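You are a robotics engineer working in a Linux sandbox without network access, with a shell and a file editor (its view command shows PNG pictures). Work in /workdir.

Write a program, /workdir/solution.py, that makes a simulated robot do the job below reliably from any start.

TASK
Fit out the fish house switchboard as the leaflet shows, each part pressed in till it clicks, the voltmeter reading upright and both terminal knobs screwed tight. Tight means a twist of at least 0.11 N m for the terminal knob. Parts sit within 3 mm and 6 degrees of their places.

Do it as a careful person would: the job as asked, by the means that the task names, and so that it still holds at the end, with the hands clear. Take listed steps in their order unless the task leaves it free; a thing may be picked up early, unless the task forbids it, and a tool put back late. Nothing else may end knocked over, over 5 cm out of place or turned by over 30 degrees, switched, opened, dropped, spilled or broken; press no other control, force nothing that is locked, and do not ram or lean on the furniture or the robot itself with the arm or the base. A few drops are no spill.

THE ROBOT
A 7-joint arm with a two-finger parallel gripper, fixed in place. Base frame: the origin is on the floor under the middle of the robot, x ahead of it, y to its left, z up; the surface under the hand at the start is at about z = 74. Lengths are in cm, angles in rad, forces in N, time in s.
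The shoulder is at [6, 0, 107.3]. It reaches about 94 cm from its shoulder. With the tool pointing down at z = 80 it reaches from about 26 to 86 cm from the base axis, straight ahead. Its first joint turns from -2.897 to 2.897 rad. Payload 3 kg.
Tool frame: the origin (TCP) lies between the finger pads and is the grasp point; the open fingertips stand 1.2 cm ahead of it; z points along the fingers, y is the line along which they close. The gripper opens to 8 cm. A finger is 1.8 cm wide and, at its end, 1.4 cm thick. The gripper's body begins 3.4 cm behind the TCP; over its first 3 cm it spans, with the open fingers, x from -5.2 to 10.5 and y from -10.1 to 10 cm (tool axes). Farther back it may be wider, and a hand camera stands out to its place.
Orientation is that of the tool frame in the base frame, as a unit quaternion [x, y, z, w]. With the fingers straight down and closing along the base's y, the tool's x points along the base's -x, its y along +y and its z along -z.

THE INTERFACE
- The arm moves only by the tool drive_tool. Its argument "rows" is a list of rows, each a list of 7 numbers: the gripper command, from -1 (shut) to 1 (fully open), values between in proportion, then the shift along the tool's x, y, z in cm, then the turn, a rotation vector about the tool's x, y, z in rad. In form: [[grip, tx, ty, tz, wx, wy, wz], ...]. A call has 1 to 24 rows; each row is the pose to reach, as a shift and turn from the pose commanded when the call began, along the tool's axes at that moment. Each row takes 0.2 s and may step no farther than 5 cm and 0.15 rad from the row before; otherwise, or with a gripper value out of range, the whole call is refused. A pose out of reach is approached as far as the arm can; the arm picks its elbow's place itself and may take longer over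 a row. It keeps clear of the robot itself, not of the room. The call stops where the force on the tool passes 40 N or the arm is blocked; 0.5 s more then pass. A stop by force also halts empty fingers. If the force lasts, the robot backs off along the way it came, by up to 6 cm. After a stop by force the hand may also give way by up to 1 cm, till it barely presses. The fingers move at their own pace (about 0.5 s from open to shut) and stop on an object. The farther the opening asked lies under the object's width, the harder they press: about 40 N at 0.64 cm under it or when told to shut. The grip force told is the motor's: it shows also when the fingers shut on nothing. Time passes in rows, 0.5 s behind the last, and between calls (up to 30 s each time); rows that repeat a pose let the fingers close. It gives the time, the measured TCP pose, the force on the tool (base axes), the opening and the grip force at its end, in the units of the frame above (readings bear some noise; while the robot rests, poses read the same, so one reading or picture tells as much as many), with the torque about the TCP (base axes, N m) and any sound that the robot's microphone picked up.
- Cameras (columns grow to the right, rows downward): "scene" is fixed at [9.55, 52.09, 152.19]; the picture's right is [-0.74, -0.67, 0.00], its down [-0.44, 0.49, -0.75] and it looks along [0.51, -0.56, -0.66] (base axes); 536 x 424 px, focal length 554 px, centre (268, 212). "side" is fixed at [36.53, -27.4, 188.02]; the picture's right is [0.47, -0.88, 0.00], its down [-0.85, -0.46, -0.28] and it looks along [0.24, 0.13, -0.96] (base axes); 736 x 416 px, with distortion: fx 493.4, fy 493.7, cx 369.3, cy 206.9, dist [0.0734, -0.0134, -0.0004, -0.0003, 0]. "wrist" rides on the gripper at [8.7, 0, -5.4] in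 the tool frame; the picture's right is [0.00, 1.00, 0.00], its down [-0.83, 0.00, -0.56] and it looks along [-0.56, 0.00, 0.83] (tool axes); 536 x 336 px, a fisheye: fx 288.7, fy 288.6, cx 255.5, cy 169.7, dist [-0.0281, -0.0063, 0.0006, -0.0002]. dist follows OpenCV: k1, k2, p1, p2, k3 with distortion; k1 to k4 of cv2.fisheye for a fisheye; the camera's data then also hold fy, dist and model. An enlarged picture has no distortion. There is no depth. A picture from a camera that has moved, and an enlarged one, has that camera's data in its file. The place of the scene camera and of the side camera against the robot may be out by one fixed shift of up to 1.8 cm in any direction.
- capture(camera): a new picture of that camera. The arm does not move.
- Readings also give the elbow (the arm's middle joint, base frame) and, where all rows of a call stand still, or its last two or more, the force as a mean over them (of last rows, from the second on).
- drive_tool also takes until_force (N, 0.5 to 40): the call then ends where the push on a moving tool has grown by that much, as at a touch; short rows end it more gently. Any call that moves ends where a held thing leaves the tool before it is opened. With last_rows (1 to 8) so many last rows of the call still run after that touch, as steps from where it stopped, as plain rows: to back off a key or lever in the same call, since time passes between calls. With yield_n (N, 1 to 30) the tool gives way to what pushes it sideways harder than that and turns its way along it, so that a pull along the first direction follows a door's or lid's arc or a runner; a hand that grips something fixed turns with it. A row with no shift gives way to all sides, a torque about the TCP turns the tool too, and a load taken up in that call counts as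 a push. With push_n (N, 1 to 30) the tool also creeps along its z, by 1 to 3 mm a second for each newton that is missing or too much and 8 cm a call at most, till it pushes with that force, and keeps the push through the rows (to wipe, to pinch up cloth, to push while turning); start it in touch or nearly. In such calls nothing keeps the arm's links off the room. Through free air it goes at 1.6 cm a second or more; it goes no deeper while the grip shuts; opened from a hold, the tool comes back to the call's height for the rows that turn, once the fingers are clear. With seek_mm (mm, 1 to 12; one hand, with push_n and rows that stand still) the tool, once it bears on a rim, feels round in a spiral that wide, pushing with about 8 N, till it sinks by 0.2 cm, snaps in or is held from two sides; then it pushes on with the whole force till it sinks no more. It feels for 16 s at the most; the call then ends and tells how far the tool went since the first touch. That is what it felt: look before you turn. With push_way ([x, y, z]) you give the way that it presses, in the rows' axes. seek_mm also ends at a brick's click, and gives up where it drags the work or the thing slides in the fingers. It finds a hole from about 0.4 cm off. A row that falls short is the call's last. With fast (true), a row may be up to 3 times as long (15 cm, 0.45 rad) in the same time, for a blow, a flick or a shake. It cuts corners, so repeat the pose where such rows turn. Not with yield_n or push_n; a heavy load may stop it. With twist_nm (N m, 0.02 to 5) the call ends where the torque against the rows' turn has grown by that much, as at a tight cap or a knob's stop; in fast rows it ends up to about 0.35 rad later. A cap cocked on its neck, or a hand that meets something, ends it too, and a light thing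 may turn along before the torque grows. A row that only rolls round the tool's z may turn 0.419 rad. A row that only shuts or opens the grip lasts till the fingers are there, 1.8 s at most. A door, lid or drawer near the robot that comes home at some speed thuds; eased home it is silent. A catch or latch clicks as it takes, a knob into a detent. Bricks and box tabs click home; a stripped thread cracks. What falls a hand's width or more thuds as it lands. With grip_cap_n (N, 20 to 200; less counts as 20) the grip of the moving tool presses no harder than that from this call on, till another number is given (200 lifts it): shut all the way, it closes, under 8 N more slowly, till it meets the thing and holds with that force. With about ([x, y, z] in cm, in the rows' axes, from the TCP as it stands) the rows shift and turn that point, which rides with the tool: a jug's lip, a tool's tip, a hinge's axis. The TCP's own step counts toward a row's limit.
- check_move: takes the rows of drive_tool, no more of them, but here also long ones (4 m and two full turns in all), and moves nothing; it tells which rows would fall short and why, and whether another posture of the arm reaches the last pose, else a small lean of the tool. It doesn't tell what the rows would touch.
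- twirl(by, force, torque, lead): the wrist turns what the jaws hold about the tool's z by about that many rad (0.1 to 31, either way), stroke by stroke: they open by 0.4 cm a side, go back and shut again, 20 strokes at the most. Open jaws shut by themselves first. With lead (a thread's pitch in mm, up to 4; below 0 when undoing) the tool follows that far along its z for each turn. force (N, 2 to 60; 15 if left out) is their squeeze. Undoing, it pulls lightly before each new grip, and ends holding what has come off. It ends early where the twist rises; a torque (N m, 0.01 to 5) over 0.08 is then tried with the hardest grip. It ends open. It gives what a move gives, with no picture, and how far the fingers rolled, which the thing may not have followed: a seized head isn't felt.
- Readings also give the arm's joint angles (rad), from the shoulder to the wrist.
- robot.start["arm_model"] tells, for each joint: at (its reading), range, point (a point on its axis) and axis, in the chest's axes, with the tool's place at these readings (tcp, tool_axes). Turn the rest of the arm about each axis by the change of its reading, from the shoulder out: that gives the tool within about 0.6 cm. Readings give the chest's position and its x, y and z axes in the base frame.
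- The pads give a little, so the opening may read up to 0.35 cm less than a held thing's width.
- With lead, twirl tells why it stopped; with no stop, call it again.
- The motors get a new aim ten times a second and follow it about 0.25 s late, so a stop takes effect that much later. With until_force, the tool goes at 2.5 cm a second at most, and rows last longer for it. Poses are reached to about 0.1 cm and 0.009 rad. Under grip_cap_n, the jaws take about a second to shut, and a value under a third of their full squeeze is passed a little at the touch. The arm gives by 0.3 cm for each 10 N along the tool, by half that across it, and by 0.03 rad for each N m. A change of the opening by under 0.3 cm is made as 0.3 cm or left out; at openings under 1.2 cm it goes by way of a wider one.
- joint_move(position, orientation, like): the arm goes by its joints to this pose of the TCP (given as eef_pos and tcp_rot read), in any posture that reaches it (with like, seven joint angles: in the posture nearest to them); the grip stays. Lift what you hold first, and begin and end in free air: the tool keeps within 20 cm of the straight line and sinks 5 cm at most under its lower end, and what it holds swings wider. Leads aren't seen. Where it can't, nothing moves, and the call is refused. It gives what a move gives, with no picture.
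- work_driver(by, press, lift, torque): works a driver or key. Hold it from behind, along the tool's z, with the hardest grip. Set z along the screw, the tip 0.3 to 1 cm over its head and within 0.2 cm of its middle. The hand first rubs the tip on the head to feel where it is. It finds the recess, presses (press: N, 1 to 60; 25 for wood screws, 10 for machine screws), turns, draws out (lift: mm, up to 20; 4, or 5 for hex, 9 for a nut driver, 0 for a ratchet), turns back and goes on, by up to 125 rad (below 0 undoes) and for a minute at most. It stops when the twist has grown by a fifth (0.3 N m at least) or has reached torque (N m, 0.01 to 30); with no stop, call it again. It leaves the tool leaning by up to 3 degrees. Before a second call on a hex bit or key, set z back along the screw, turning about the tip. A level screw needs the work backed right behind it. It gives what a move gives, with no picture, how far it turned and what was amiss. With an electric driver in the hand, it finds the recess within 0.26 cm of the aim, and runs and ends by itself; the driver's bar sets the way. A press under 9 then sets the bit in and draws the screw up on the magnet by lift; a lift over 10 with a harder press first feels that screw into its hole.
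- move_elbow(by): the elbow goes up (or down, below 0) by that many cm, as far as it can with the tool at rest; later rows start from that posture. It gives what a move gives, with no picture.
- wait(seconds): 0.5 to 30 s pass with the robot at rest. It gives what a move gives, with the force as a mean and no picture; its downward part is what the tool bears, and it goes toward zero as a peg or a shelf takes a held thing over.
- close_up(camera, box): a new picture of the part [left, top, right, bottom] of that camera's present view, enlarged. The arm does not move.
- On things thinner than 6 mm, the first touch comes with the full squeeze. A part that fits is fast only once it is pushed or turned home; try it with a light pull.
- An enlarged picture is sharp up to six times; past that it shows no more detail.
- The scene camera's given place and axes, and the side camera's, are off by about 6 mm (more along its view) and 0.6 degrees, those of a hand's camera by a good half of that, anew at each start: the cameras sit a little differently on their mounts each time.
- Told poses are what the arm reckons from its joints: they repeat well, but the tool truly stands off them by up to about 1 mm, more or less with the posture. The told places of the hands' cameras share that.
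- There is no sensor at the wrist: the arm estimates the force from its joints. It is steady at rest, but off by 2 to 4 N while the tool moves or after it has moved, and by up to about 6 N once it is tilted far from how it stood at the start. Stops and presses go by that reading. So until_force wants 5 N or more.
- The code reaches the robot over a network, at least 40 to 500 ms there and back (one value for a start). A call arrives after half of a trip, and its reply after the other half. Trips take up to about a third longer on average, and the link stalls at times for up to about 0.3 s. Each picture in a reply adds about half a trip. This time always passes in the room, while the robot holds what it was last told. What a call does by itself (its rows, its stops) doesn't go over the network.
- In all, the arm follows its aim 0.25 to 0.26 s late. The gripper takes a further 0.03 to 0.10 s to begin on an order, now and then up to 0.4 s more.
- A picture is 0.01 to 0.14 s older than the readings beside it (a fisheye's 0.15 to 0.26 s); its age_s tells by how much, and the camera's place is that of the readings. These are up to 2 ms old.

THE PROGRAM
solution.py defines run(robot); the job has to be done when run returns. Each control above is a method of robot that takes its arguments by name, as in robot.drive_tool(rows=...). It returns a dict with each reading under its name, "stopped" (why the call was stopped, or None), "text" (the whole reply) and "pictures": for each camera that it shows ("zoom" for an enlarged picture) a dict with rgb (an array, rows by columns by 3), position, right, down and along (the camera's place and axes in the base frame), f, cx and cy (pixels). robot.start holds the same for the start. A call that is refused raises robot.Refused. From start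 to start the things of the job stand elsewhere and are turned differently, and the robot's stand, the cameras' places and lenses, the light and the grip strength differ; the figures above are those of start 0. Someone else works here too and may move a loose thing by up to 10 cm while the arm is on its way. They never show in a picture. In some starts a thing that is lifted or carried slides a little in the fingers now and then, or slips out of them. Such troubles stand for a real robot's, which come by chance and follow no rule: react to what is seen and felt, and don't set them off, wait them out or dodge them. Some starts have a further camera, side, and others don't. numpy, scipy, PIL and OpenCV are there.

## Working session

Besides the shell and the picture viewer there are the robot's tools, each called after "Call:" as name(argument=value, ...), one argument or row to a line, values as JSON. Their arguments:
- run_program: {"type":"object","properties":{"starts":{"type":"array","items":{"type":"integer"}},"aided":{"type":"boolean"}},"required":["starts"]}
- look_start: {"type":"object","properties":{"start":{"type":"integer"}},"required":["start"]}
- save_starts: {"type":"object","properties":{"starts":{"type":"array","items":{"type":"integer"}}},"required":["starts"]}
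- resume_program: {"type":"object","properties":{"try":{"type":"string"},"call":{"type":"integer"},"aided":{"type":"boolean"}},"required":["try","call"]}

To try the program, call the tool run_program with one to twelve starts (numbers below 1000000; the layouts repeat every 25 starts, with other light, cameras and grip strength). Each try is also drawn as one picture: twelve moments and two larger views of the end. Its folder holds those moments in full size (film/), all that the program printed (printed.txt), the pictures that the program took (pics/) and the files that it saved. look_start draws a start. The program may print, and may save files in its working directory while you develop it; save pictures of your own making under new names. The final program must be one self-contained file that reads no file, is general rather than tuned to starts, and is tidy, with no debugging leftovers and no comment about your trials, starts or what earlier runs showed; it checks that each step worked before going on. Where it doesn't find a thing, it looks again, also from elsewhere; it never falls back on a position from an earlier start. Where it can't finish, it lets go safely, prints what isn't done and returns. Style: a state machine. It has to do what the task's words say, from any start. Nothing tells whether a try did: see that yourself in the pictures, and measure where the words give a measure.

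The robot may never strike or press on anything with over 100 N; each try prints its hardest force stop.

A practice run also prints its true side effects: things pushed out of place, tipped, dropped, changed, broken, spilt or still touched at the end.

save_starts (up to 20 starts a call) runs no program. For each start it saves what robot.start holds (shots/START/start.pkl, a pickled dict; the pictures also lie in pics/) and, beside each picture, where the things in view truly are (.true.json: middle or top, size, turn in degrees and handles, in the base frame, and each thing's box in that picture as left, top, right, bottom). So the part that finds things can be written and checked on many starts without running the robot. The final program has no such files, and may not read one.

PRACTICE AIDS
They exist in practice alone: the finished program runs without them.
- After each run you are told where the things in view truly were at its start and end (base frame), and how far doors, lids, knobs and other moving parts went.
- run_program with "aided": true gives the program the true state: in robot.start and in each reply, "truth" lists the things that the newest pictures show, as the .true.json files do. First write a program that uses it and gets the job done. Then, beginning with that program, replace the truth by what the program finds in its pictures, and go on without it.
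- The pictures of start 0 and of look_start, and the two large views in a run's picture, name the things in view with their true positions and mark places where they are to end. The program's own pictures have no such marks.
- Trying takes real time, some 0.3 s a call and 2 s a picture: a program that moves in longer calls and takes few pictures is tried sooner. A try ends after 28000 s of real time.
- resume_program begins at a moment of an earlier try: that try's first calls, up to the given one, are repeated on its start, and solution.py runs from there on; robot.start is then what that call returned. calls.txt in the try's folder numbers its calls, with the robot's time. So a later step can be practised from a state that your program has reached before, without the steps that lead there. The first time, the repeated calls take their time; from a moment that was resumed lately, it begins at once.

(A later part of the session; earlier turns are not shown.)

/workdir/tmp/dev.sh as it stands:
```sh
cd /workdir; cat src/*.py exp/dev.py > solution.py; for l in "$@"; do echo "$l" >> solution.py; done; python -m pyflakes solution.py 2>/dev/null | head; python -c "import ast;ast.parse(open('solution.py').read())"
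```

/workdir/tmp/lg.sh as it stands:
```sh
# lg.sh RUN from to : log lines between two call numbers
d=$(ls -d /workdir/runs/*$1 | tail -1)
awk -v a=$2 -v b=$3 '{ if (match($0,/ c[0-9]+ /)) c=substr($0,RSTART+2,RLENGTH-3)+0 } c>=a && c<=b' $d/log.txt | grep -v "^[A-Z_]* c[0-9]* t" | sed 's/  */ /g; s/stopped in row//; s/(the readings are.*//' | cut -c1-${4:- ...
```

Call:
run_program(
  starts=[124,125,126,127,128,129,130,131,132,133,134,135],
)

```text
start 124: the program ran to its end; ended at 1646 s after 970 calls; force stops 0; side effects: none; picture: runs/046_start124/film.png
truly, at the start (base frame, cm): flat fuse middle [81.8, -21.0, 74.2], turned 98.0 degrees; flat fuse middle [66.2, -29.7, 74.2], turned 172.0 degrees; flat fuse middle [49.7, 10.1, 74.2], turned 94.0 degrees; flat fuse middle [53.6, 0.8, 74.2], turned 96.0 degrees; flat fuse middle [51.8, -8.9, 74.2], turned -50.0 degrees; flat fuse middle [73.6, -12.8, 74.2], turned -103.0 degrees; fuse cover middle [81.8, -10.9, 75.2], turned -160.0 degrees; cube relay middle [85.6, 25.8, 75.4], turned -27.0 degrees; cube relay middle [55.8, 33.7, 75.4], turned 123.0 degrees; rocker switch middle [55.3, 18.2, 75.2], turned -47.0 degrees; rocker switch middle [76.2, 32.6, 75.2], turned -132.0 degrees; rocker switch middle [68.7, 44.4, 75.2], turned 141.0 degrees; voltmeter middle [84.3, 19.9, 75.8], turned 174.0 degrees; usb charger middle [47.7, 50.5, 75.8], turned 8.0 degrees; power outlet middle [62.6, 34.6, 75.8], turned -39.0 degrees; dome lamp middle [82.7, 44.1, 75.7], turned 54.0 degrees
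truly, at the end (base frame, cm): flat fuse middle [68.6, 5.0, 79.9], turned -90.0 degrees; flat fuse middle [68.6, 2.5, 79.9], turned -90.0 degrees; flat fuse middle [66.0, 4.9, 79.9], turned -90.0 degrees; flat fuse middle [66.0, 2.4, 79.9], turned -90.0 degrees; flat fuse middle [63.4, 5.0, 79.9], turned -90.0 degrees; flat fuse middle [63.4, 2.5, 79.9], turned -90.0 degrees; fuse cover middle [66.0, 3.7, 80.0], turned -90.0 degrees; cube relay middle [69.0, 18.8, 80.3], turned -90.0 degrees; cube relay middle [69.0, 24.5, 80.3], turned 90.0 degrees; rocker switch middle [63.0, 24.5, 78.1], turned -90.0 degrees; rocker switch middle [63.0, 18.8, 78.1], turned -90.0 degrees; rocker switch middle [63.0, 13.1, 78.1], turned 90.0 degrees; voltmeter middle [74.8, 24.5, 77.7], turned -90.0 degrees; usb charger middle [74.8, 18.8, 77.7], turned -90.0 degrees; power outlet middle [74.8, 13.1, 77.7], turned -36.0 degrees; dome lamp middle [69.0, 13.1, 78.2], turned -59.0 degrees
3[1]2[2]3[3]3[4]2[5]3[6]1[7]2[8]APPROACH>SURVEY@444 2[9]2[10]1[11]1[12]3[13]3[14]2CARRY>RECOVER@746 RECOVER>SURVEY@746 1SET_DOWN>SURVEY@767 2[15]3[16]3[17]2[18]
calls 970 pics 115 t 1646.0 cpu 76 real 2023

start 125: the program ran to its end; ended at 1567 s after 879 calls; force stops 0; side effects: none; picture: runs/046_start125/film.png
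truly, at the start (base frame, cm): flat fuse middle [78.1, -4.2, 74.2], turned -166.0 degrees; flat fuse middle [48.3, -33.3, 74.2], turned 114.0 degrees; flat fuse middle [45.8, -25.9, 74.2], turned 135.0 degrees; flat fuse middle [60.9, -29.2, 74.2], turned -113.0 degrees; flat fuse middle [36.8, -34.1, 74.2], turned 130.0 degrees; flat fuse middle [43.2, -31.7, 74.2], turned 55.0 degrees; fuse cover middle [75.8, -32.7, 75.2], turned -67.0 degrees; cube relay middle [46.9, 8.6, 75.4], turned -149.0 degrees; cube relay middle [78.0, 18.3, 75.4], turned 0.0 degrees; rocker switch middle [46.2, -0.1, 75.2], turned -107.0 degrees; rocker switch middle [68.6, 14.0, 75.2], turned 137.0 degrees; rocker switch middle [51.8, -26.7, 75.2], turned 37.0 degrees; voltmeter middle [79.3, 3.4, 75.8], turned 41.0 degrees; usb charger middle [59.8, 25.5, 75.8], turned -153.0 degrees; power outlet middle [59.8, 5.4, 75.8], turned -8.0 degrees; dome lamp middle [87.9, 25.0, 75.7], turned -157.0 degrees
truly, at the end (base frame, cm): flat fuse middle [63.6, -20.1, 79.9], turned 90.0 degrees; flat fuse middle [58.4, -20.1, 80.0], turned 90.0 degrees; flat fuse middle [58.4, -22.6, 79.9], turned 90.0 degrees; flat fuse middle [61.0, -22.6, 79.9], turned 90.0 degrees; flat fuse middle [63.6, -22.6, 79.9], turned 90.0 degrees; flat fuse middle [61.0, -20.1, 79.9], turned 90.0 degrees; fuse cover middle [61.0, -21.3, 80.0], turned -90.0 degrees; cube relay middle [64.0, -0.5, 80.4], turned 90.0 degrees; cube relay middle [64.0, -6.2, 80.3], turned -90.0 degrees; rocker switch middle [58.0, -0.5, 78.1], turned -90.0 degrees; rocker switch middle [58.0, -6.2, 78.1], turned 90.0 degrees; rocker switch middle [58.0, -11.9, 78.1], turned 90.0 degrees; voltmeter middle [69.8, -0.5, 77.7], turned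 -90.0 degrees; usb charger middle [69.8, -6.2, 77.7], turned -90.0 degrees; power outlet middle [69.8, -11.9, 77.7], turned -8.0 degrees; dome lamp middle [64.0, -11.9, 78.2], turned 144.0 degrees
3[1]2[2]3[3]3[4]3[5]3[6]2[7]2[8]1[9]1[10]1[11]1[12]3[13]3[14]3[15]3[16]2[17]2[18]
calls 877 pics 103 t 1566.6 cpu 63 real 1931

start 126: the program ran to its end; ended at 1814 s after 970 calls; force stops 2, the hardest at 40 N; side effects: none; picture: runs/046_start126/film.png
truly, at the start (base frame, cm): flat fuse middle [60.1, -34.9, 74.2], turned 24.0 degrees; flat fuse middle [67.1, -10.4, 74.2], turned -131.0 degrees; flat fuse middle [47.9, -9.9, 74.2], turned -61.0 degrees; flat fuse middle [76.5, -1.5, 74.2], turned 57.0 degrees; flat fuse middle [48.1, 6.5, 74.2], turned -35.0 degrees; flat fuse middle [74.1, -13.4, 74.2], turned -121.0 degrees; fuse cover middle [46.0, -1.8, 75.2], turned 21.0 degrees; cube relay middle [35.5, 27.1, 75.4], turned -123.0 degrees; cube relay middle [48.6, 11.4, 75.4], turned 24.0 degrees; rocker switch middle [73.1, 47.9, 75.2], turned -75.0 degrees; rocker switch middle [73.0, 30.0, 75.2], turned 4.0 degrees; rocker switch middle [48.5, 17.0, 75.2], turned 9.0 degrees; voltmeter middle [80.3, 39.6, 75.8], turned 154.0 degrees; usb charger middle [42.8, 35.1, 75.8], turned 167.0 degrees; power outlet middle [52.6, 32.0, 75.8], turned -92.0 degrees; dome lamp middle [76.7, 10.1, 75.7], turned 99.0 degrees
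truly, at the end (base frame, cm): flat fuse middle [63.6, -0.1, 79.9], turned -90.0 degrees; flat fuse middle [63.6, -2.5, 79.9], turned -90.0 degrees; flat fuse middle [61.0, 0.0, 79.9], turned -90.0 degrees; flat fuse middle [61.0, -2.6, 79.9], turned -90.0 degrees; flat fuse middle [58.4, 0.0, 79.9], turned -90.0 degrees; flat fuse middle [58.4, -2.6, 79.9], turned -90.0 degrees; fuse cover middle [61.0, -1.3, 80.0], turned 90.0 degrees; cube relay middle [64.0, 19.5, 80.3], turned -90.0 degrees; cube relay middle [64.0, 13.8, 80.4], turned -90.0 degrees; rocker switch middle [58.0, 19.5, 78.1], turned -90.0 degrees; rocker switch middle [58.0, 13.8, 78.1], turned -90.0 degrees; rocker switch middle [58.0, 8.1, 78.1], turned -90.0 degrees; voltmeter middle [69.8, 19.5, 77.7], turned -90.0 degrees; usb charger middle [69.8, 13.8, 77.7], turned 91.0 degrees; power outlet middle [69.8, 8.1, 77.7], turned -136.0 degrees; dome lamp middle [64.0, 8.1, 78.2], turned 79.0 degrees
3[1]3[2]4[3]1CARRY>PUT_BACK@265 1CARRY>RECOVER@267 RECOVER>SURVEY@267 3[4]3[5]3[6]2[7]1[8]2[9]2[10]1[11]1[12]3[13]2[14]3[15]3[16]3[17]3[18]
calls 970 pics 109 t 1814.0 cpu 63 real 2184

start 127: the program ran to its end; ended at 1644 s after 983 calls; force stops 0; side effects: none; picture: runs/046_start127/film.png
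truly, at the start (base frame, cm): flat fuse middle [85.0, -4.1, 74.2], turned -128.0 degrees; flat fuse middle [52.6, -22.1, 74.2], turned -172.0 degrees; flat fuse middle [55.1, 3.3, 74.2], turned 25.0 degrees; flat fuse middle [48.2, 18.7, 74.2], turned -32.0 degrees; flat fuse middle [67.0, -3.7, 74.2], turned 177.0 degrees; flat fuse middle [75.9, -3.8, 74.2], turned 106.0 degrees; fuse cover middle [48.3, -9.4, 75.2], turned -145.0 degrees; cube relay middle [69.8, 44.3, 75.4], turned -81.0 degrees; cube relay middle [52.2, 58.1, 75.4], turned 179.0 degrees; rocker switch middle [82.8, 27.7, 75.2], turned -97.0 degrees; rocker switch middle [58.4, 51.1, 75.2], turned -42.0 degrees; rocker switch middle [63.0, 38.1, 75.2], turned -162.0 degrees; voltmeter middle [78.7, 44.1, 75.8], turned -150.0 degrees; usb charger middle [47.4, 49.7, 75.8], turned 56.0 degrees; power outlet middle [53.6, 24.6, 75.8], turned 39.0 degrees; dome lamp middle [72.3, 59.6, 75.7], turned -11.0 degrees
truly, at the end (base frame, cm): flat fuse middle [66.0, 7.4, 79.9], turned -90.0 degrees; flat fuse middle [63.4, 9.9, 79.9], turned -90.0 degrees; flat fuse middle [63.4, 7.5, 79.9], turned -90.0 degrees; flat fuse middle [68.6, 10.0, 79.9], turned -90.0 degrees; flat fuse middle [68.6, 7.5, 79.9], turned -90.0 degrees; flat fuse middle [66.0, 9.9, 79.9], turned -90.0 degrees; fuse cover middle [66.0, 8.7, 80.0], turned -90.0 degrees; cube relay middle [69.0, 23.8, 80.3], turned -90.0 degrees; cube relay middle [69.0, 29.5, 80.4], turned 90.0 degrees; rocker switch middle [63.0, 29.5, 78.1], turned -90.0 degrees; rocker switch middle [63.0, 23.8, 78.1], turned -90.0 degrees; rocker switch middle [63.0, 18.1, 78.1], turned 90.0 degrees; voltmeter middle [74.8, 29.5, 77.7], turned -90.0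 degrees; usb charger middle [74.8, 23.8, 77.7], turned 90.0 degrees; power outlet middle [74.8, 18.1, 77.7], turned 40.0 degrees; dome lamp middle [69.0, 18.1, 78.2], turned -63.0 degrees
3[1]3[2]1GRASP>SURVEY@195 3[3]3[4]3[5]1GRASP>SURVEY@399 3[6]2[7]1[8]1[9]2[10]1[11]1[12]3[13]3[14]3[15]3[16]2[17]3[18]
calls 983 pics 120 t 1643.5 cpu 79 real 2039

start 128: the program ran to its end; ended at 2018 s after 1010 calls; force stops 1, the hardest at 40 N; side effects: none; picture: runs/046_start128/film.png
truly, at the start (base frame, cm): flat fuse middle [44.6, 15.8, 74.2], turned -53.0 degrees; flat fuse middle [47.7, 4.5, 74.2], turned -30.0 degrees; flat fuse middle [57.8, -24.4, 74.2], turned 110.0 degrees; flat fuse middle [65.5, -6.8, 74.2], turned 154.0 degrees; flat fuse middle [40.7, -18.6, 74.2], turned -145.0 degrees; flat fuse middle [47.7, -4.9, 74.2], turned -39.0 degrees; fuse cover middle [75.8, -9.4, 75.2], turned 28.0 degrees; cube relay middle [57.5, 42.4, 75.4], turned 125.0 degrees; cube relay middle [84.6, 42.7, 75.4], turned 59.0 degrees; rocker switch middle [46.2, 25.7, 75.2], turned -23.0 degrees; rocker switch middle [38.0, 38.9, 75.2], turned 8.0 degrees; rocker switch middle [52.6, 34.1, 75.2], turned -162.0 degrees; voltmeter middle [36.1, 29.9, 75.8], turned 119.0 degrees; usb charger middle [38.8, 21.1, 75.8], turned 52.0 degrees; power outlet middle [54.4, 53.2, 75.8], turned -46.0 degrees; dome lamp middle [77.0, 18.0, 75.7], turned -144.0 degrees
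truly, at the end (base frame, cm): flat fuse middle [61.0, 2.5, 79.9], turned -90.0 degrees; flat fuse middle [63.6, 2.5, 79.9], turned -90.0 degrees; flat fuse middle [61.0, 4.9, 79.9], turned -90.0 degrees; flat fuse middle [63.6, 5.0, 79.9], turned -90.0 degrees; flat fuse middle [58.4, 4.9, 80.0], turned -90.0 degrees; flat fuse middle [58.4, 2.5, 80.0], turned -90.0 degrees; fuse cover middle [61.0, 3.7, 80.0], turned 90.0 degrees; cube relay middle [64.0, 24.5, 80.3], turned 90.0 degrees; cube relay middle [64.0, 18.8, 80.3], turned -90.0 degrees; rocker switch middle [58.0, 24.5, 78.1], turned -90.0 degrees; rocker switch middle [58.0, 18.8, 78.1], turned -90.0 degrees; rocker switch middle [58.0, 13.1, 78.1], turned -90.0 degrees; voltmeter middle [69.8, 24.5, 77.7], turned -90.0 degrees; usb charger middle [69.8, 18.8, 77.7], turned 90.0 degrees; power outlet middle [69.8, 13.1, 77.7], turned -87.0 degrees; dome lamp middle [64.0, 13.1, 78.2], turned 148.0 degrees
3[1]2[2]3[3]2STAND_IN_RACK>RECOVER@244 RECOVER>SURVEY@244 3[4]3[5]3[6]1[7]1[8]1[9]2[10]2[11]1[12]3[13]1CARRY>RECOVER@676 RECOVER>SURVEY@676 1[14]3[15]2[16]2CARRY>RECOVER@825 RECOVER>SURVEY@825 1CARRY>RECOVER@842 RECOVER>SURVEY@842 2SET_DOWN>SURVEY@878 2[17]2CARRY>RECOVER@948 RECOVER>SURVEY@948 3[18]
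calls 1010 pics 125 t 2017.4 cpu 78 real 2342

start 129: the program ran to its end; ended at 1572 s after 970 calls; force stops 0; side effects: none; picture: runs/046_start129/film.png
truly, at the start (base frame, cm): flat fuse middle [29.6, -31.2, 74.2], turned -52.0 degrees; flat fuse middle [45.5, -25.8, 74.2], turned 58.0 degrees; flat fuse middle [22.3, -40.5, 74.2], turned -61.0 degrees; flat fuse middle [46.6, -21.5, 74.2], turned 146.0 degrees; flat fuse middle [42.3, -34.4, 74.2], turned 67.0 degrees; flat fuse middle [36.8, -22.7, 74.2], turned -28.0 degrees; fuse cover middle [27.0, -55.5, 75.2], turned 149.0 degrees; cube relay middle [50.4, -16.9, 75.4], turned -81.0 degrees; cube relay middle [83.0, -23.7, 75.4], turned -135.0 degrees; rocker switch middle [78.5, -2.5, 75.2], turned -144.0 degrees; rocker switch middle [79.9, -16.4, 75.2], turned 41.0 degrees; rocker switch middle [75.4, 13.2, 75.2], turned 170.0 degrees; voltmeter middle [64.0, -2.6, 75.8], turned -135.0 degrees; usb charger middle [88.7, -2.4, 75.8], turned -177.0 degrees; power outlet middle [54.4, -6.3, 75.8], turned -156.0 degrees; dome lamp middle [74.5, -10.8, 75.7], turned -103.0 degrees
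truly, at the end (base frame, cm): flat fuse middle [52.0, -34.3, 79.9], turned -135.0 degrees; flat fuse middle [53.8, -36.2, 79.9], turned -135.0 degrees; flat fuse middle [50.1, -32.5, 80.0], turned -135.0 degrees; flat fuse middle [55.5, -34.4, 79.9], turned -135.0 degrees; flat fuse middle [51.9, -30.7, 79.9], turned -135.0 degrees; flat fuse middle [53.7, -32.6, 79.9], turned -135.0 degrees; fuse cover middle [52.8, -33.5, 80.0], turned -135.0 degrees; cube relay middle [65.6, -24.9, 80.4], turned 45.0 degrees; cube relay middle [69.7, -20.9, 80.4], turned -135.0 degrees; rocker switch middle [65.4, -16.7, 78.1], turned -135.0 degrees; rocker switch middle [61.4, -20.7, 78.1], turned 45.0 degrees; rocker switch middle [57.4, -24.7, 78.1], turned 45.0 degrees; voltmeter middle [73.7, -25.0, 77.7], turned -135.0 degrees; usb charger middle [69.7, -29.0, 77.7], turned -135.0 degrees; power outlet middle [65.7, -33.0, 77.7], turned -155.0 degrees; dome lamp middle [61.6, -28.9, 78.2], turned -146.0 degrees
3[1]3[2]2[3]3[4]4[5]2[6]1[7]1[8]2[9]1[10]2INSERT>RECOVER@565 RECOVER>SURVEY@565 1[11]1[12]3[13]1CARRY>RECOVER@691 RECOVER>SURVEY@691 3[14]1SET_DOWN>SURVEY@768 2[15]3[16]3[17]2[18]
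calls 970 pics 113 t 1571.5 cpu 90 real 2004

start 130: the program ran to its end; ended at 1347 s after 869 calls; force stops 0; side effects: none; picture: runs/046_start130/film.png
truly, at the start (base frame, cm): flat fuse middle [42.8, 8.6, 74.2], turned -144.0 degrees; flat fuse middle [56.6, -22.3, 74.2], turned 134.0 degrees; flat fuse middle [43.9, 17.5, 74.2], turned -9.0 degrees; flat fuse middle [41.0, -8.6, 74.2], turned 129.0 degrees; flat fuse middle [88.6, -14.6, 74.2], turned 159.0 degrees; flat fuse middle [65.8, -25.5, 74.2], turned -11.0 degrees; fuse cover middle [76.2, -1.4, 75.2], turned 114.0 degrees; cube relay middle [71.4, 49.3, 75.4], turned 89.0 degrees; cube relay middle [38.8, 37.8, 75.4], turned 8.0 degrees; rocker switch middle [47.4, 36.0, 75.2], turned -74.0 degrees; rocker switch middle [46.2, 49.0, 75.2], turned 17.0 degrees; rocker switch middle [48.0, 58.2, 75.2], turned 165.0 degrees; voltmeter middle [48.6, 26.1, 75.8], turned -6.0 degrees; usb charger middle [61.6, 40.8, 75.8], turned -128.0 degrees; power outlet middle [73.3, 57.6, 75.8], turned 51.0 degrees; dome lamp middle [73.1, 43.1, 75.7], turned 127.0 degrees
truly, at the end (base frame, cm): flat fuse middle [63.6, 10.0, 79.9], turned -90.0 degrees; flat fuse middle [63.6, 7.4, 79.9], turned -90.0 degrees; flat fuse middle [61.0, 9.9, 79.9], turned -90.0 degrees; flat fuse middle [61.0, 7.5, 79.9], turned -90.0 degrees; flat fuse middle [58.4, 10.0, 79.9], turned -90.0 degrees; flat fuse middle [58.4, 7.5, 79.9], turned -90.0 degrees; fuse cover middle [61.0, 8.7, 80.0], turned 90.0 degrees; cube relay middle [64.0, 29.5, 80.3], turned 90.0 degrees; cube relay middle [64.0, 23.8, 80.3], turned -90.0 degrees; rocker switch middle [58.0, 29.5, 78.1], turned -90.0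 degrees; rocker switch middle [58.0, 23.8, 78.1], turned -90.0 degrees; rocker switch middle [58.0, 18.1, 78.1], turned 90.0 degrees; voltmeter middle [69.8, 29.5, 77.7], turned -90.0 degrees; usb charger middle [69.8, 23.8, 77.7], turned -90.0 degrees; power outlet middle [69.8, 18.1, 77.7], turned 12.0 degrees; dome lamp middle [64.0, 18.1, 78.2], turned 124.0 degrees
2[1]3[2]2[3]3[4]3[5]3[6]2[7]1[8]2[9]1[10]1[11]2[12]3[13]2[14]3[15]2[16]3[17]2[18]
calls 869 pics 96 t 1347.1 cpu 58 real 1706

start 131: the program ran to its end; ended at 1629 s after 1050 calls; force stops 0; side effects: none; picture: runs/046_start131/film.png
truly, at the start (base frame, cm): flat fuse middle [40.5, -0.6, 74.2], turned 164.0 degrees; flat fuse middle [50.4, 8.3, 74.2], turned -146.0 degrees; flat fuse middle [61.2, -32.0, 74.2], turned 96.0 degrees; flat fuse middle [76.9, -0.5, 74.2], turned 111.0 degrees; flat fuse middle [82.6, -23.8, 74.2], turned 150.0 degrees; flat fuse middle [41.7, 15.5, 74.2], turned -43.0 degrees; fuse cover middle [75.2, -12.1, 75.2], turned -143.0 degrees; cube relay middle [79.1, 7.0, 75.4], turned -157.0 degrees; cube relay middle [79.1, 16.2, 75.4], turned 179.0 degrees; rocker switch middle [48.4, 16.7, 75.2], turned -166.0 degrees; rocker switch middle [69.0, 45.3, 75.2], turned -163.0 degrees; rocker switch middle [49.1, 23.1, 75.2], turned -146.0 degrees; voltmeter middle [78.0, 46.9, 75.8], turned 42.0 degrees; usb charger middle [71.2, 29.1, 75.8], turned -83.0 degrees; power outlet middle [79.0, 23.9, 75.8], turned 105.0 degrees; dome lamp middle [54.4, 31.2, 75.7], turned 84.0 degrees
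truly, at the end (base frame, cm): flat fuse middle [63.6, 0.0, 79.9], turned -90.0 degrees; flat fuse middle [58.4, 0.0, 79.9], turned 90.0 degrees; flat fuse middle [61.0, 0.0, 79.9], turned -90.0 degrees; flat fuse middle [61.0, -2.5, 79.9], turned -90.0 degrees; flat fuse middle [63.6, -2.5, 80.0], turned -90.0 degrees; flat fuse middle [58.4, -2.5, 79.9], turned -90.0 degrees; fuse cover middle [61.0, -1.3, 80.0], turned -90.0 degrees; cube relay middle [64.0, 13.8, 80.3], turned 90.0 degrees; cube relay middle [64.0, 19.5, 80.3], turned 90.0 degrees; rocker switch middle [58.0, 19.5, 78.1], turned 90.0 degrees; rocker switch middle [58.0, 13.8, 78.1], turned -90.0 degrees; rocker switch middle [58.0, 8.1, 78.1], turned 90.0 degrees; voltmeter middle [69.8, 19.5, 77.7], turned -90.0 degrees; usb charger middle [69.8, 13.8, 77.7], turned -90.0 degrees; power outlet middle [69.8, 8.1, 77.7], turned 105.0 degrees; dome lamp middle [64.0, 8.1, 78.2], turned 62.0 degrees
2[1]3[2]3[3]3[4]1CARRY>PUT_BACK@283 1CARRY>RECOVER@285 RECOVER>SURVEY@285 APPROACH>SURVEY@340 3[5]2CARRY>RECOVER@435 RECOVER>SURVEY@435 2[6]1[7]2[8]2[9]2[10]1[11]1[12]3[13]3[14]3[15]3[16]2CARRY>RECOVER@934 RECOVER>SURVEY@934 3[17]3[18]
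calls 1050 pics 136 t 1629.1 cpu 89 real 2037

start 132: the program ran to its end; ended at 1420 s after 872 calls; force stops 0; side effects: none; picture: runs/046_start132/film.png
truly, at the start (base frame, cm): flat fuse middle [75.9, -27.6, 74.2], turned 24.0 degrees; flat fuse middle [69.1, -25.5, 74.2], turned -154.0 degrees; flat fuse middle [43.0, -13.9, 74.2], turned 52.0 degrees; flat fuse middle [72.4, -44.8, 74.2], turned 47.0 degrees; flat fuse middle [75.6, -33.3, 74.2], turned 129.0 degrees; flat fuse middle [64.2, -25.0, 74.2], turned 130.0 degrees; fuse cover middle [44.2, -23.6, 75.2], turned 58.0 degrees; cube relay middle [51.4, -14.2, 75.4], turned -40.0 degrees; cube relay middle [72.2, 44.7, 75.4], turned 98.0 degrees; rocker switch middle [52.6, 24.9, 75.2], turned -126.0 degrees; rocker switch middle [44.9, 3.6, 75.2], turned -77.0 degrees; rocker switch middle [52.1, -4.3, 75.2], turned 140.0 degrees; voltmeter middle [59.0, 26.9, 75.8], turned -169.0 degrees; usb charger middle [43.1, 10.5, 75.8], turned -50.0 degrees; power outlet middle [73.9, 34.4, 75.8], turned -78.0 degrees; dome lamp middle [36.5, 29.0, 75.7], turned -123.0 degrees
truly, at the end (base frame, cm): flat fuse middle [63.6, -10.0, 79.9], turned -90.0 degrees; flat fuse middle [58.4, -10.0, 79.9], turned -90.0 degrees; flat fuse middle [58.4, -12.5, 79.9], turned -90.0 degrees; flat fuse middle [61.0, -12.6, 79.9], turned -90.0 degrees; flat fuse middle [63.6, -12.5, 79.9], turned -90.0 degrees; flat fuse middle [61.0, -10.0, 79.9], turned -90.0 degrees; fuse cover middle [61.0, -11.3, 80.0], turned 90.0 degrees; cube relay middle [64.0, 3.8, 80.3], turned -90.0 degrees; cube relay middle [64.0, 9.5, 80.3], turned 90.0 degrees; rocker switch middle [58.0, 9.5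, 78.1], turned -90.0 degrees; rocker switch middle [58.0, 3.8, 78.1], turned -90.0 degrees; rocker switch middle [58.0, -1.9, 78.1], turned 90.0 degrees; voltmeter middle [69.8, 9.5, 77.7], turned -90.0 degrees; usb charger middle [69.8, 3.8, 77.7], turned -90.0 degrees; power outlet middle [69.8, -1.9, 77.7], turned -120.0 degrees; dome lamp middle [64.0, -1.9, 78.2], turned -142.0 degrees
3[1]3[2]3[3]3[4]3[5]3[6]2[7]1[8]1[9]1[10]2[11]1[12]2[13]2[14]3[15]2[16]2[17]3[18]
calls 872 pics 98 t 1419.5 cpu 58 real 1767

start 133: the program ran to its end; ended at 1355 s after 875 calls; force stops 1, the hardest at 40 N; side effects: none; picture: runs/046_start133/film.png
truly, at the start (base frame, cm): flat fuse middle [37.1, -8.9, 74.2], turned 153.0 degrees; flat fuse middle [87.8, -24.7, 74.2], turned -71.0 degrees; flat fuse middle [78.4, -22.0, 74.2], turned -170.0 degrees; flat fuse middle [39.5, -0.8, 74.2], turned -3.0 degrees; flat fuse middle [48.0, 0.4, 74.2], turned 9.0 degrees; flat fuse middle [48.9, 13.3, 74.2], turned -118.0 degrees; fuse cover middle [68.9, -26.7, 75.2], turned 14.0 degrees; cube relay middle [54.1, 32.5, 75.4], turned -100.0 degrees; cube relay middle [77.8, 48.6, 75.4], turned 107.0 degrees; rocker switch middle [74.4, 36.9, 75.2], turned -105.0 degrees; rocker switch middle [35.2, 38.5, 75.2], turned -48.0 degrees; rocker switch middle [46.1, 19.0, 75.2], turned 140.0 degrees; voltmeter middle [84.2, 30.3, 75.8], turned 150.0 degrees; usb charger middle [42.4, 32.1, 75.8], turned -177.0 degrees; power outlet middle [65.9, 42.5, 75.8], turned 81.0 degrees; dome lamp middle [78.4, 21.8, 75.7], turned 106.0 degrees
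truly, at the end (base frame, cm): flat fuse middle [63.6, 0.0, 79.9], turned -90.0 degrees; flat fuse middle [63.6, -2.6, 79.9], turned -90.0 degrees; flat fuse middle [61.0, 0.0, 79.9], turned -90.0 degrees; flat fuse middle [61.0, -2.5, 80.0], turned -90.0 degrees; flat fuse middle [58.4, -0.1, 79.9], turned -90.0 degrees; flat fuse middle [58.4, -2.5, 79.9], turned -90.0 degrees; fuse cover middle [61.0, -1.3, 80.0], turned 90.0 degrees; cube relay middle [64.0, 19.6, 80.4], turned -90.0 degrees; cube relay middle [64.0, 13.8, 80.3], turned 90.0 degrees; rocker switch middle [58.0, 19.5, 78.1], turned -90.0 degrees; rocker switch middle [58.0, 13.8, 78.1], turned -90.0 degrees; rocker switch middle [58.0, 8.1, 78.1], turned 90.0 degrees; voltmeter middle [69.8, 19.5, 77.7], turned -90.0 degrees; usb charger middle [69.8, 13.8, 77.7], turned 90.0 degrees; power outlet middle [69.8, 8.1, 77.7], turned 47.0 degrees; dome lamp middle [64.0, 8.1, 78.2], turned 100.0 degrees
3[1]3[2]3[3]2[4]3[5]3[6]1[7]2[8]1[9]2[10]1[11]1[12]3[13]2[14]3[15]3[16]2[17]3[18]
calls 875 pics 98 t 1354.9 cpu 58 real 1707

start 134: the program ran to its end; ended at 1515 s after 902 calls; force stops 1, the hardest at 40 N; side effects: none; picture: runs/046_start134/film.png
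truly, at the start (base frame, cm): flat fuse middle [62.8, -53.7, 74.2], turned 152.0 degrees; flat fuse middle [68.8, -43.7, 74.2], turned 54.0 degrees; flat fuse middle [52.7, -27.9, 74.2], turned -154.0 degrees; flat fuse middle [42.1, -41.1, 74.2], turned -105.0 degrees; flat fuse middle [39.9, -17.1, 74.2], turned -85.0 degrees; flat fuse middle [80.9, -10.4, 74.2], turned 145.0 degrees; fuse cover middle [76.9, -37.6, 75.2], turned -36.0 degrees; cube relay middle [56.0, 10.2, 75.4], turned -104.0 degrees; cube relay middle [80.5, 23.7, 75.4], turned -77.0 degrees; rocker switch middle [53.3, 23.7, 75.2], turned 140.0 degrees; rocker switch middle [40.0, -6.1, 75.2], turned -115.0 degrees; rocker switch middle [44.0, -11.9, 75.2], turned 117.0 degrees; voltmeter middle [50.4, 14.1, 75.8], turned 75.0 degrees; usb charger middle [68.8, 8.4, 75.8], turned 109.0 degrees; power outlet middle [49.7, -2.3, 75.8], turned 63.0 degrees; dome lamp middle [63.6, 18.7, 75.7], turned -145.0 degrees
truly, at the end (base frame, cm): flat fuse middle [58.4, -20.1, 79.9], turned 90.0 degrees; flat fuse middle [61.0, -20.1, 79.9], turned 90.0 degrees; flat fuse middle [63.6, -20.1, 79.9], turned 90.0 degrees; flat fuse middle [63.6, -22.6, 79.9], turned 90.0 degrees; flat fuse middle [58.4, -22.6, 79.9], turned 90.0 degrees; fuse cover middle [61.0, -21.3, 80.0], turned -90.0 degrees; cube relay middle [64.0, -0.4, 80.3], turned -90.0 degrees; cube relay middle [64.0, -6.2, 80.3], turned -90.0 degrees; rocker switch middle [58.0, -0.5, 78.1], turned 90.0 degrees; rocker switch middle [58.0, -6.2, 78.1], turned -90.0 degrees; rocker switch middle [58.0, -11.9, 78.1], turned 90.0 degrees; voltmeter middle [69.8, -0.5, 77.7], turned -90.0 degrees; usb charger middle [69.8, -6.2,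 77.7], turned 90.0 degrees; power outlet middle [69.8, -11.9, 77.7], turned 18.0 degrees; dome lamp middle [64.0, -11.9, 78.2], turned -138.0 degrees; terminal knob middle [70.2, -18.8, 79.9], turned -161.0 degrees
3[1]3[2]APPROACH>SURVEY@187 3[3]3[4]3[5]3[6]2[7]1[8]1[9]1[10]1[11]2[12]2[13]2[14]3[15]2[16]3[17]3[18]
calls 900 pics 111 t 1515.3 cpu 66 real 1925

start 135: the program ran to its end; ended at 1510 s after 962 calls; force stops 1, the hardest at 40 N; side effects: none; picture: runs/046_start135/film.png
truly, at the start (base frame, cm): flat fuse middle [38.8, -43.9, 74.2], turned -127.0 degrees; flat fuse middle [60.9, -30.7, 74.2], turned 136.0 degrees; flat fuse middle [75.7, -38.6, 74.2], turned -53.0 degrees; flat fuse middle [69.5, -31.6, 74.2], turned 118.0 degrees; flat fuse middle [78.9, -45.8, 74.2], turned -25.0 degrees; flat fuse middle [45.6, -35.6, 74.2], turned 23.0 degrees; fuse cover middle [59.5, -54.0, 75.2], turned -40.0 degrees; cube relay middle [55.4, 17.2, 75.4], turned -40.0 degrees; cube relay middle [48.9, 2.6, 75.4], turned 116.0 degrees; rocker switch middle [55.5, 34.6, 75.2], turned -134.0 degrees; rocker switch middle [81.2, 21.3, 75.2], turned -165.0 degrees; rocker switch middle [70.7, 12.1, 75.2], turned 175.0 degrees; voltmeter middle [93.9, 13.0, 75.8], turned -149.0 degrees; usb charger middle [61.0, 27.9, 75.8], turned 160.0 degrees; power outlet middle [43.2, 12.6, 75.8], turned 86.0 degrees; dome lamp middle [76.6, -6.0, 75.7], turned 25.0 degrees
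truly, at the end (base frame, cm): flat fuse middle [63.6, -20.1, 79.9], turned 90.0 degrees; flat fuse middle [63.6, -22.6, 79.9], turned 90.0 degrees; flat fuse middle [61.0, -20.1, 79.9], turned 90.0 degrees; flat fuse middle [61.0, -22.6, 79.9], turned 90.0 degrees; flat fuse middle [58.4, -20.1, 79.9], turned 90.0 degrees; flat fuse middle [58.4, -22.6, 79.9], turned 90.0 degrees; fuse cover middle [61.0, -21.3, 80.0], turned -90.0 degrees; cube relay middle [64.0, -0.4, 80.3], turned -90.0 degrees; cube relay middle [64.0, -6.2, 80.3], turned 90.0 degrees; rocker switch middle [58.0, -0.5, 78.1], turned 90.0 degrees; rocker switch middle [58.0, -6.2, 78.1], turned 90.0 degrees; rocker switch middle [58.0, -11.9, 78.1], turned 90.0 degrees; voltmeter middle [69.8, -0.5, 77.7], turned -90.0 degrees; usb charger middle [69.8, -6.2, 77.7], turned 90.0 degrees; power outlet middle [69.8, -11.9, 77.7], turned 37.0 degrees; dome lamp middle [64.0, -11.9, 78.2], turned 55.0 degrees
3[1]3[2]2[3]3[4]3[5]3[6]1[7]2[8]APPROACH>SURVEY@483 2[9]2[10]1[11]2[12]4[13]2[14]3[15]2[16]3[17]3[18]
calls 961 pics 119 t 1509.7 cpu 70 real 1932
```

```bash
cd /workdir; ls runs/046_start134 runs/046_start134/film | head -40 | tr '\n' ' '; grep -n "press ->" runs/046_start134/log.txt | head -20
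```

```text
runs/046_start134: calls.txt film film.png log.txt pics printed.txt solution.py st_0015_survey.pkl st_0023_survey.pkl st_0031_survey.pkl st_0037_survey.pkl st_0046_survey.pkl st_0057_survey.pkl st_0062_approach.pkl st_0062_choose.pkl st_0062_survey.pkl st_0078_approach.pkl st_0078_choose.pkl st_0099_approach.pkl st_0099_choose.pkl st_0111_align.pkl st_0122_approach.pkl st_0122_choose.pkl st_0139_approach.pkl st_0139_choose.pkl st_0160_approach.pkl st_0160_choose.pkl st_0172_align.pkl st_0182_approach.pkl st_0182_choose.pkl st_0187_survey.pkl st_0193_approach.pkl st_0193_choose.pkl st_0193_survey.pkl st_0209_approach.pkl st_0209_choose.pkl st_0229_approach.pkl st_0229_choose.pkl st_0241_align.pkl 180:    press -> CHECK
268:    press -> CHECK
370:    press -> CHECK
453:    press -> CHECK
535:    press -> CHECK
621:    press -> CHECK
674:    press -> CHECK
791:    press -> CHECK
832:    press -> CHECK
891:    press -> CHECK
950:    press -> CHECK
1007:    press -> CHECK
1088:    press -> CHECK
1145:    press -> CHECK
1225:    press -> CHECK
1303:    press -> CHECK
```

View /workdir/runs/046_start134/film.png

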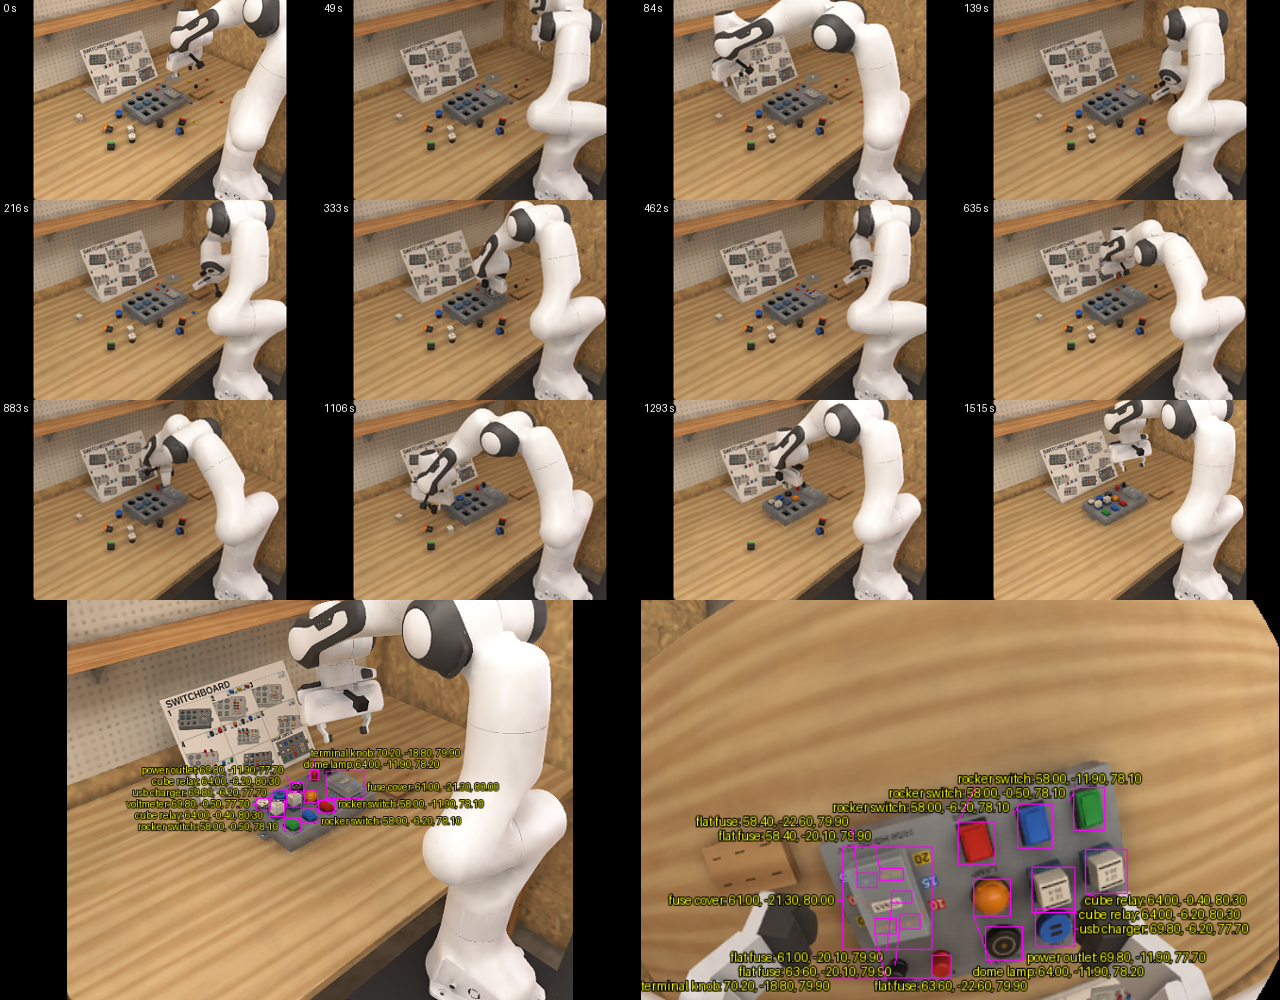

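```bash
cd /workdir && sh tmp/dev.sh FIRST=3 STOP_AFTER=15 CAP=2200 && cat exp/drop2.py >> solution.py; sh tmp/lg.sh 046_start126 255 270 170 | head -40
```

```text
 c255 t399 rows 1 at [77.21 -1.79 80.41] err [ 0.06 -0.01 0.07] 0.2 F [-1.1 0.4 1.5] w 3.19 
 c257 look v50 [76.56 -1.4 74.17] 2.8596323032349593
 look_again red fuse [76.56 -1.4 74.17] sl89 y-33 -> red fuse [76.58 -1.44 74.17] sl89 y-33 0.99
 c258 t402 rows 1 at [77.18 -1.79 80.37] err [0. 0.04 0.03] 0.3 F [-0.8 0.5 1. ] w 3.19 
 c259 t405 rows 5u at [77.16 -1.78 75.4 ] err [-0.02 0.05 0.02] 0.3 F [ 0.4 1.8 -0.1] w 3.19 
 c260 t406 rows 2 at [77.19 -1.75 75.26] err [0.01 0.08 0.33] 0.3 F [-1.7 2.4 4.6] w 3.19 
 c261 t407 rows 1 at [77.16 -1.85 75.26] err [-0.02 -0.02 -0.02] 0.3 F [ 0.4 1.8 -0.7] w 3.19 
 c262 t409 rows 1 at [77.17 -1.83 75.26] err [-0.01 -0. -0.02] 0.3 F [ 0.7 1.8 -1. ] w 1.82 
 c263 t410 rows 2 at [77.12 -1.82 81.06] err [-0.06 0.01 0.01] 0.3 F [0. 1.3 1. ] w 1.82 
 c264 t411 rows 1 at [77.12 -1.79 83.08] err [-0.06 0.04 0.03] 0.3 F [ 0.6 1.2 -0.6] w 1.82 
 c265 t413 swing at [ 72.67 -15.54 83.1 ] err [13.25 17.05 0.05] q [-0.2 0.7 0. 1.7 -0. 0.8 -2.6] dq 0.31 w 0.48 the held thing left the tool; the commanded pose is now t
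 c266 t414 rows 1 at [ 72.97 -14.19 85.48] err [ 0.3 1.35 -0.12] 1.1 F [ 0.5 0.2 -0.4] w 0.0 
 c267 t415 rows 1 at [ 72.95 -14.15 88.01] err [ 0.28 1.39 -0.09] 1.1 F [-0.5 2.1 -0.1] w 0.0 
 c268 t417 rows 1 at [ 72.98 -14.16 88.05] err [ 0.03 -0.01 0.04] 0.0 F [0. 2.3 0.4] w 8.01 
 c269 t419 swing at [ 68.74 -10.35 95.56] err [0. 0.02 0. ] q [-0.2 0.3 -0. 2.1 -0.5 0.4 -2.1] dq 0.00 w 8.01 
```

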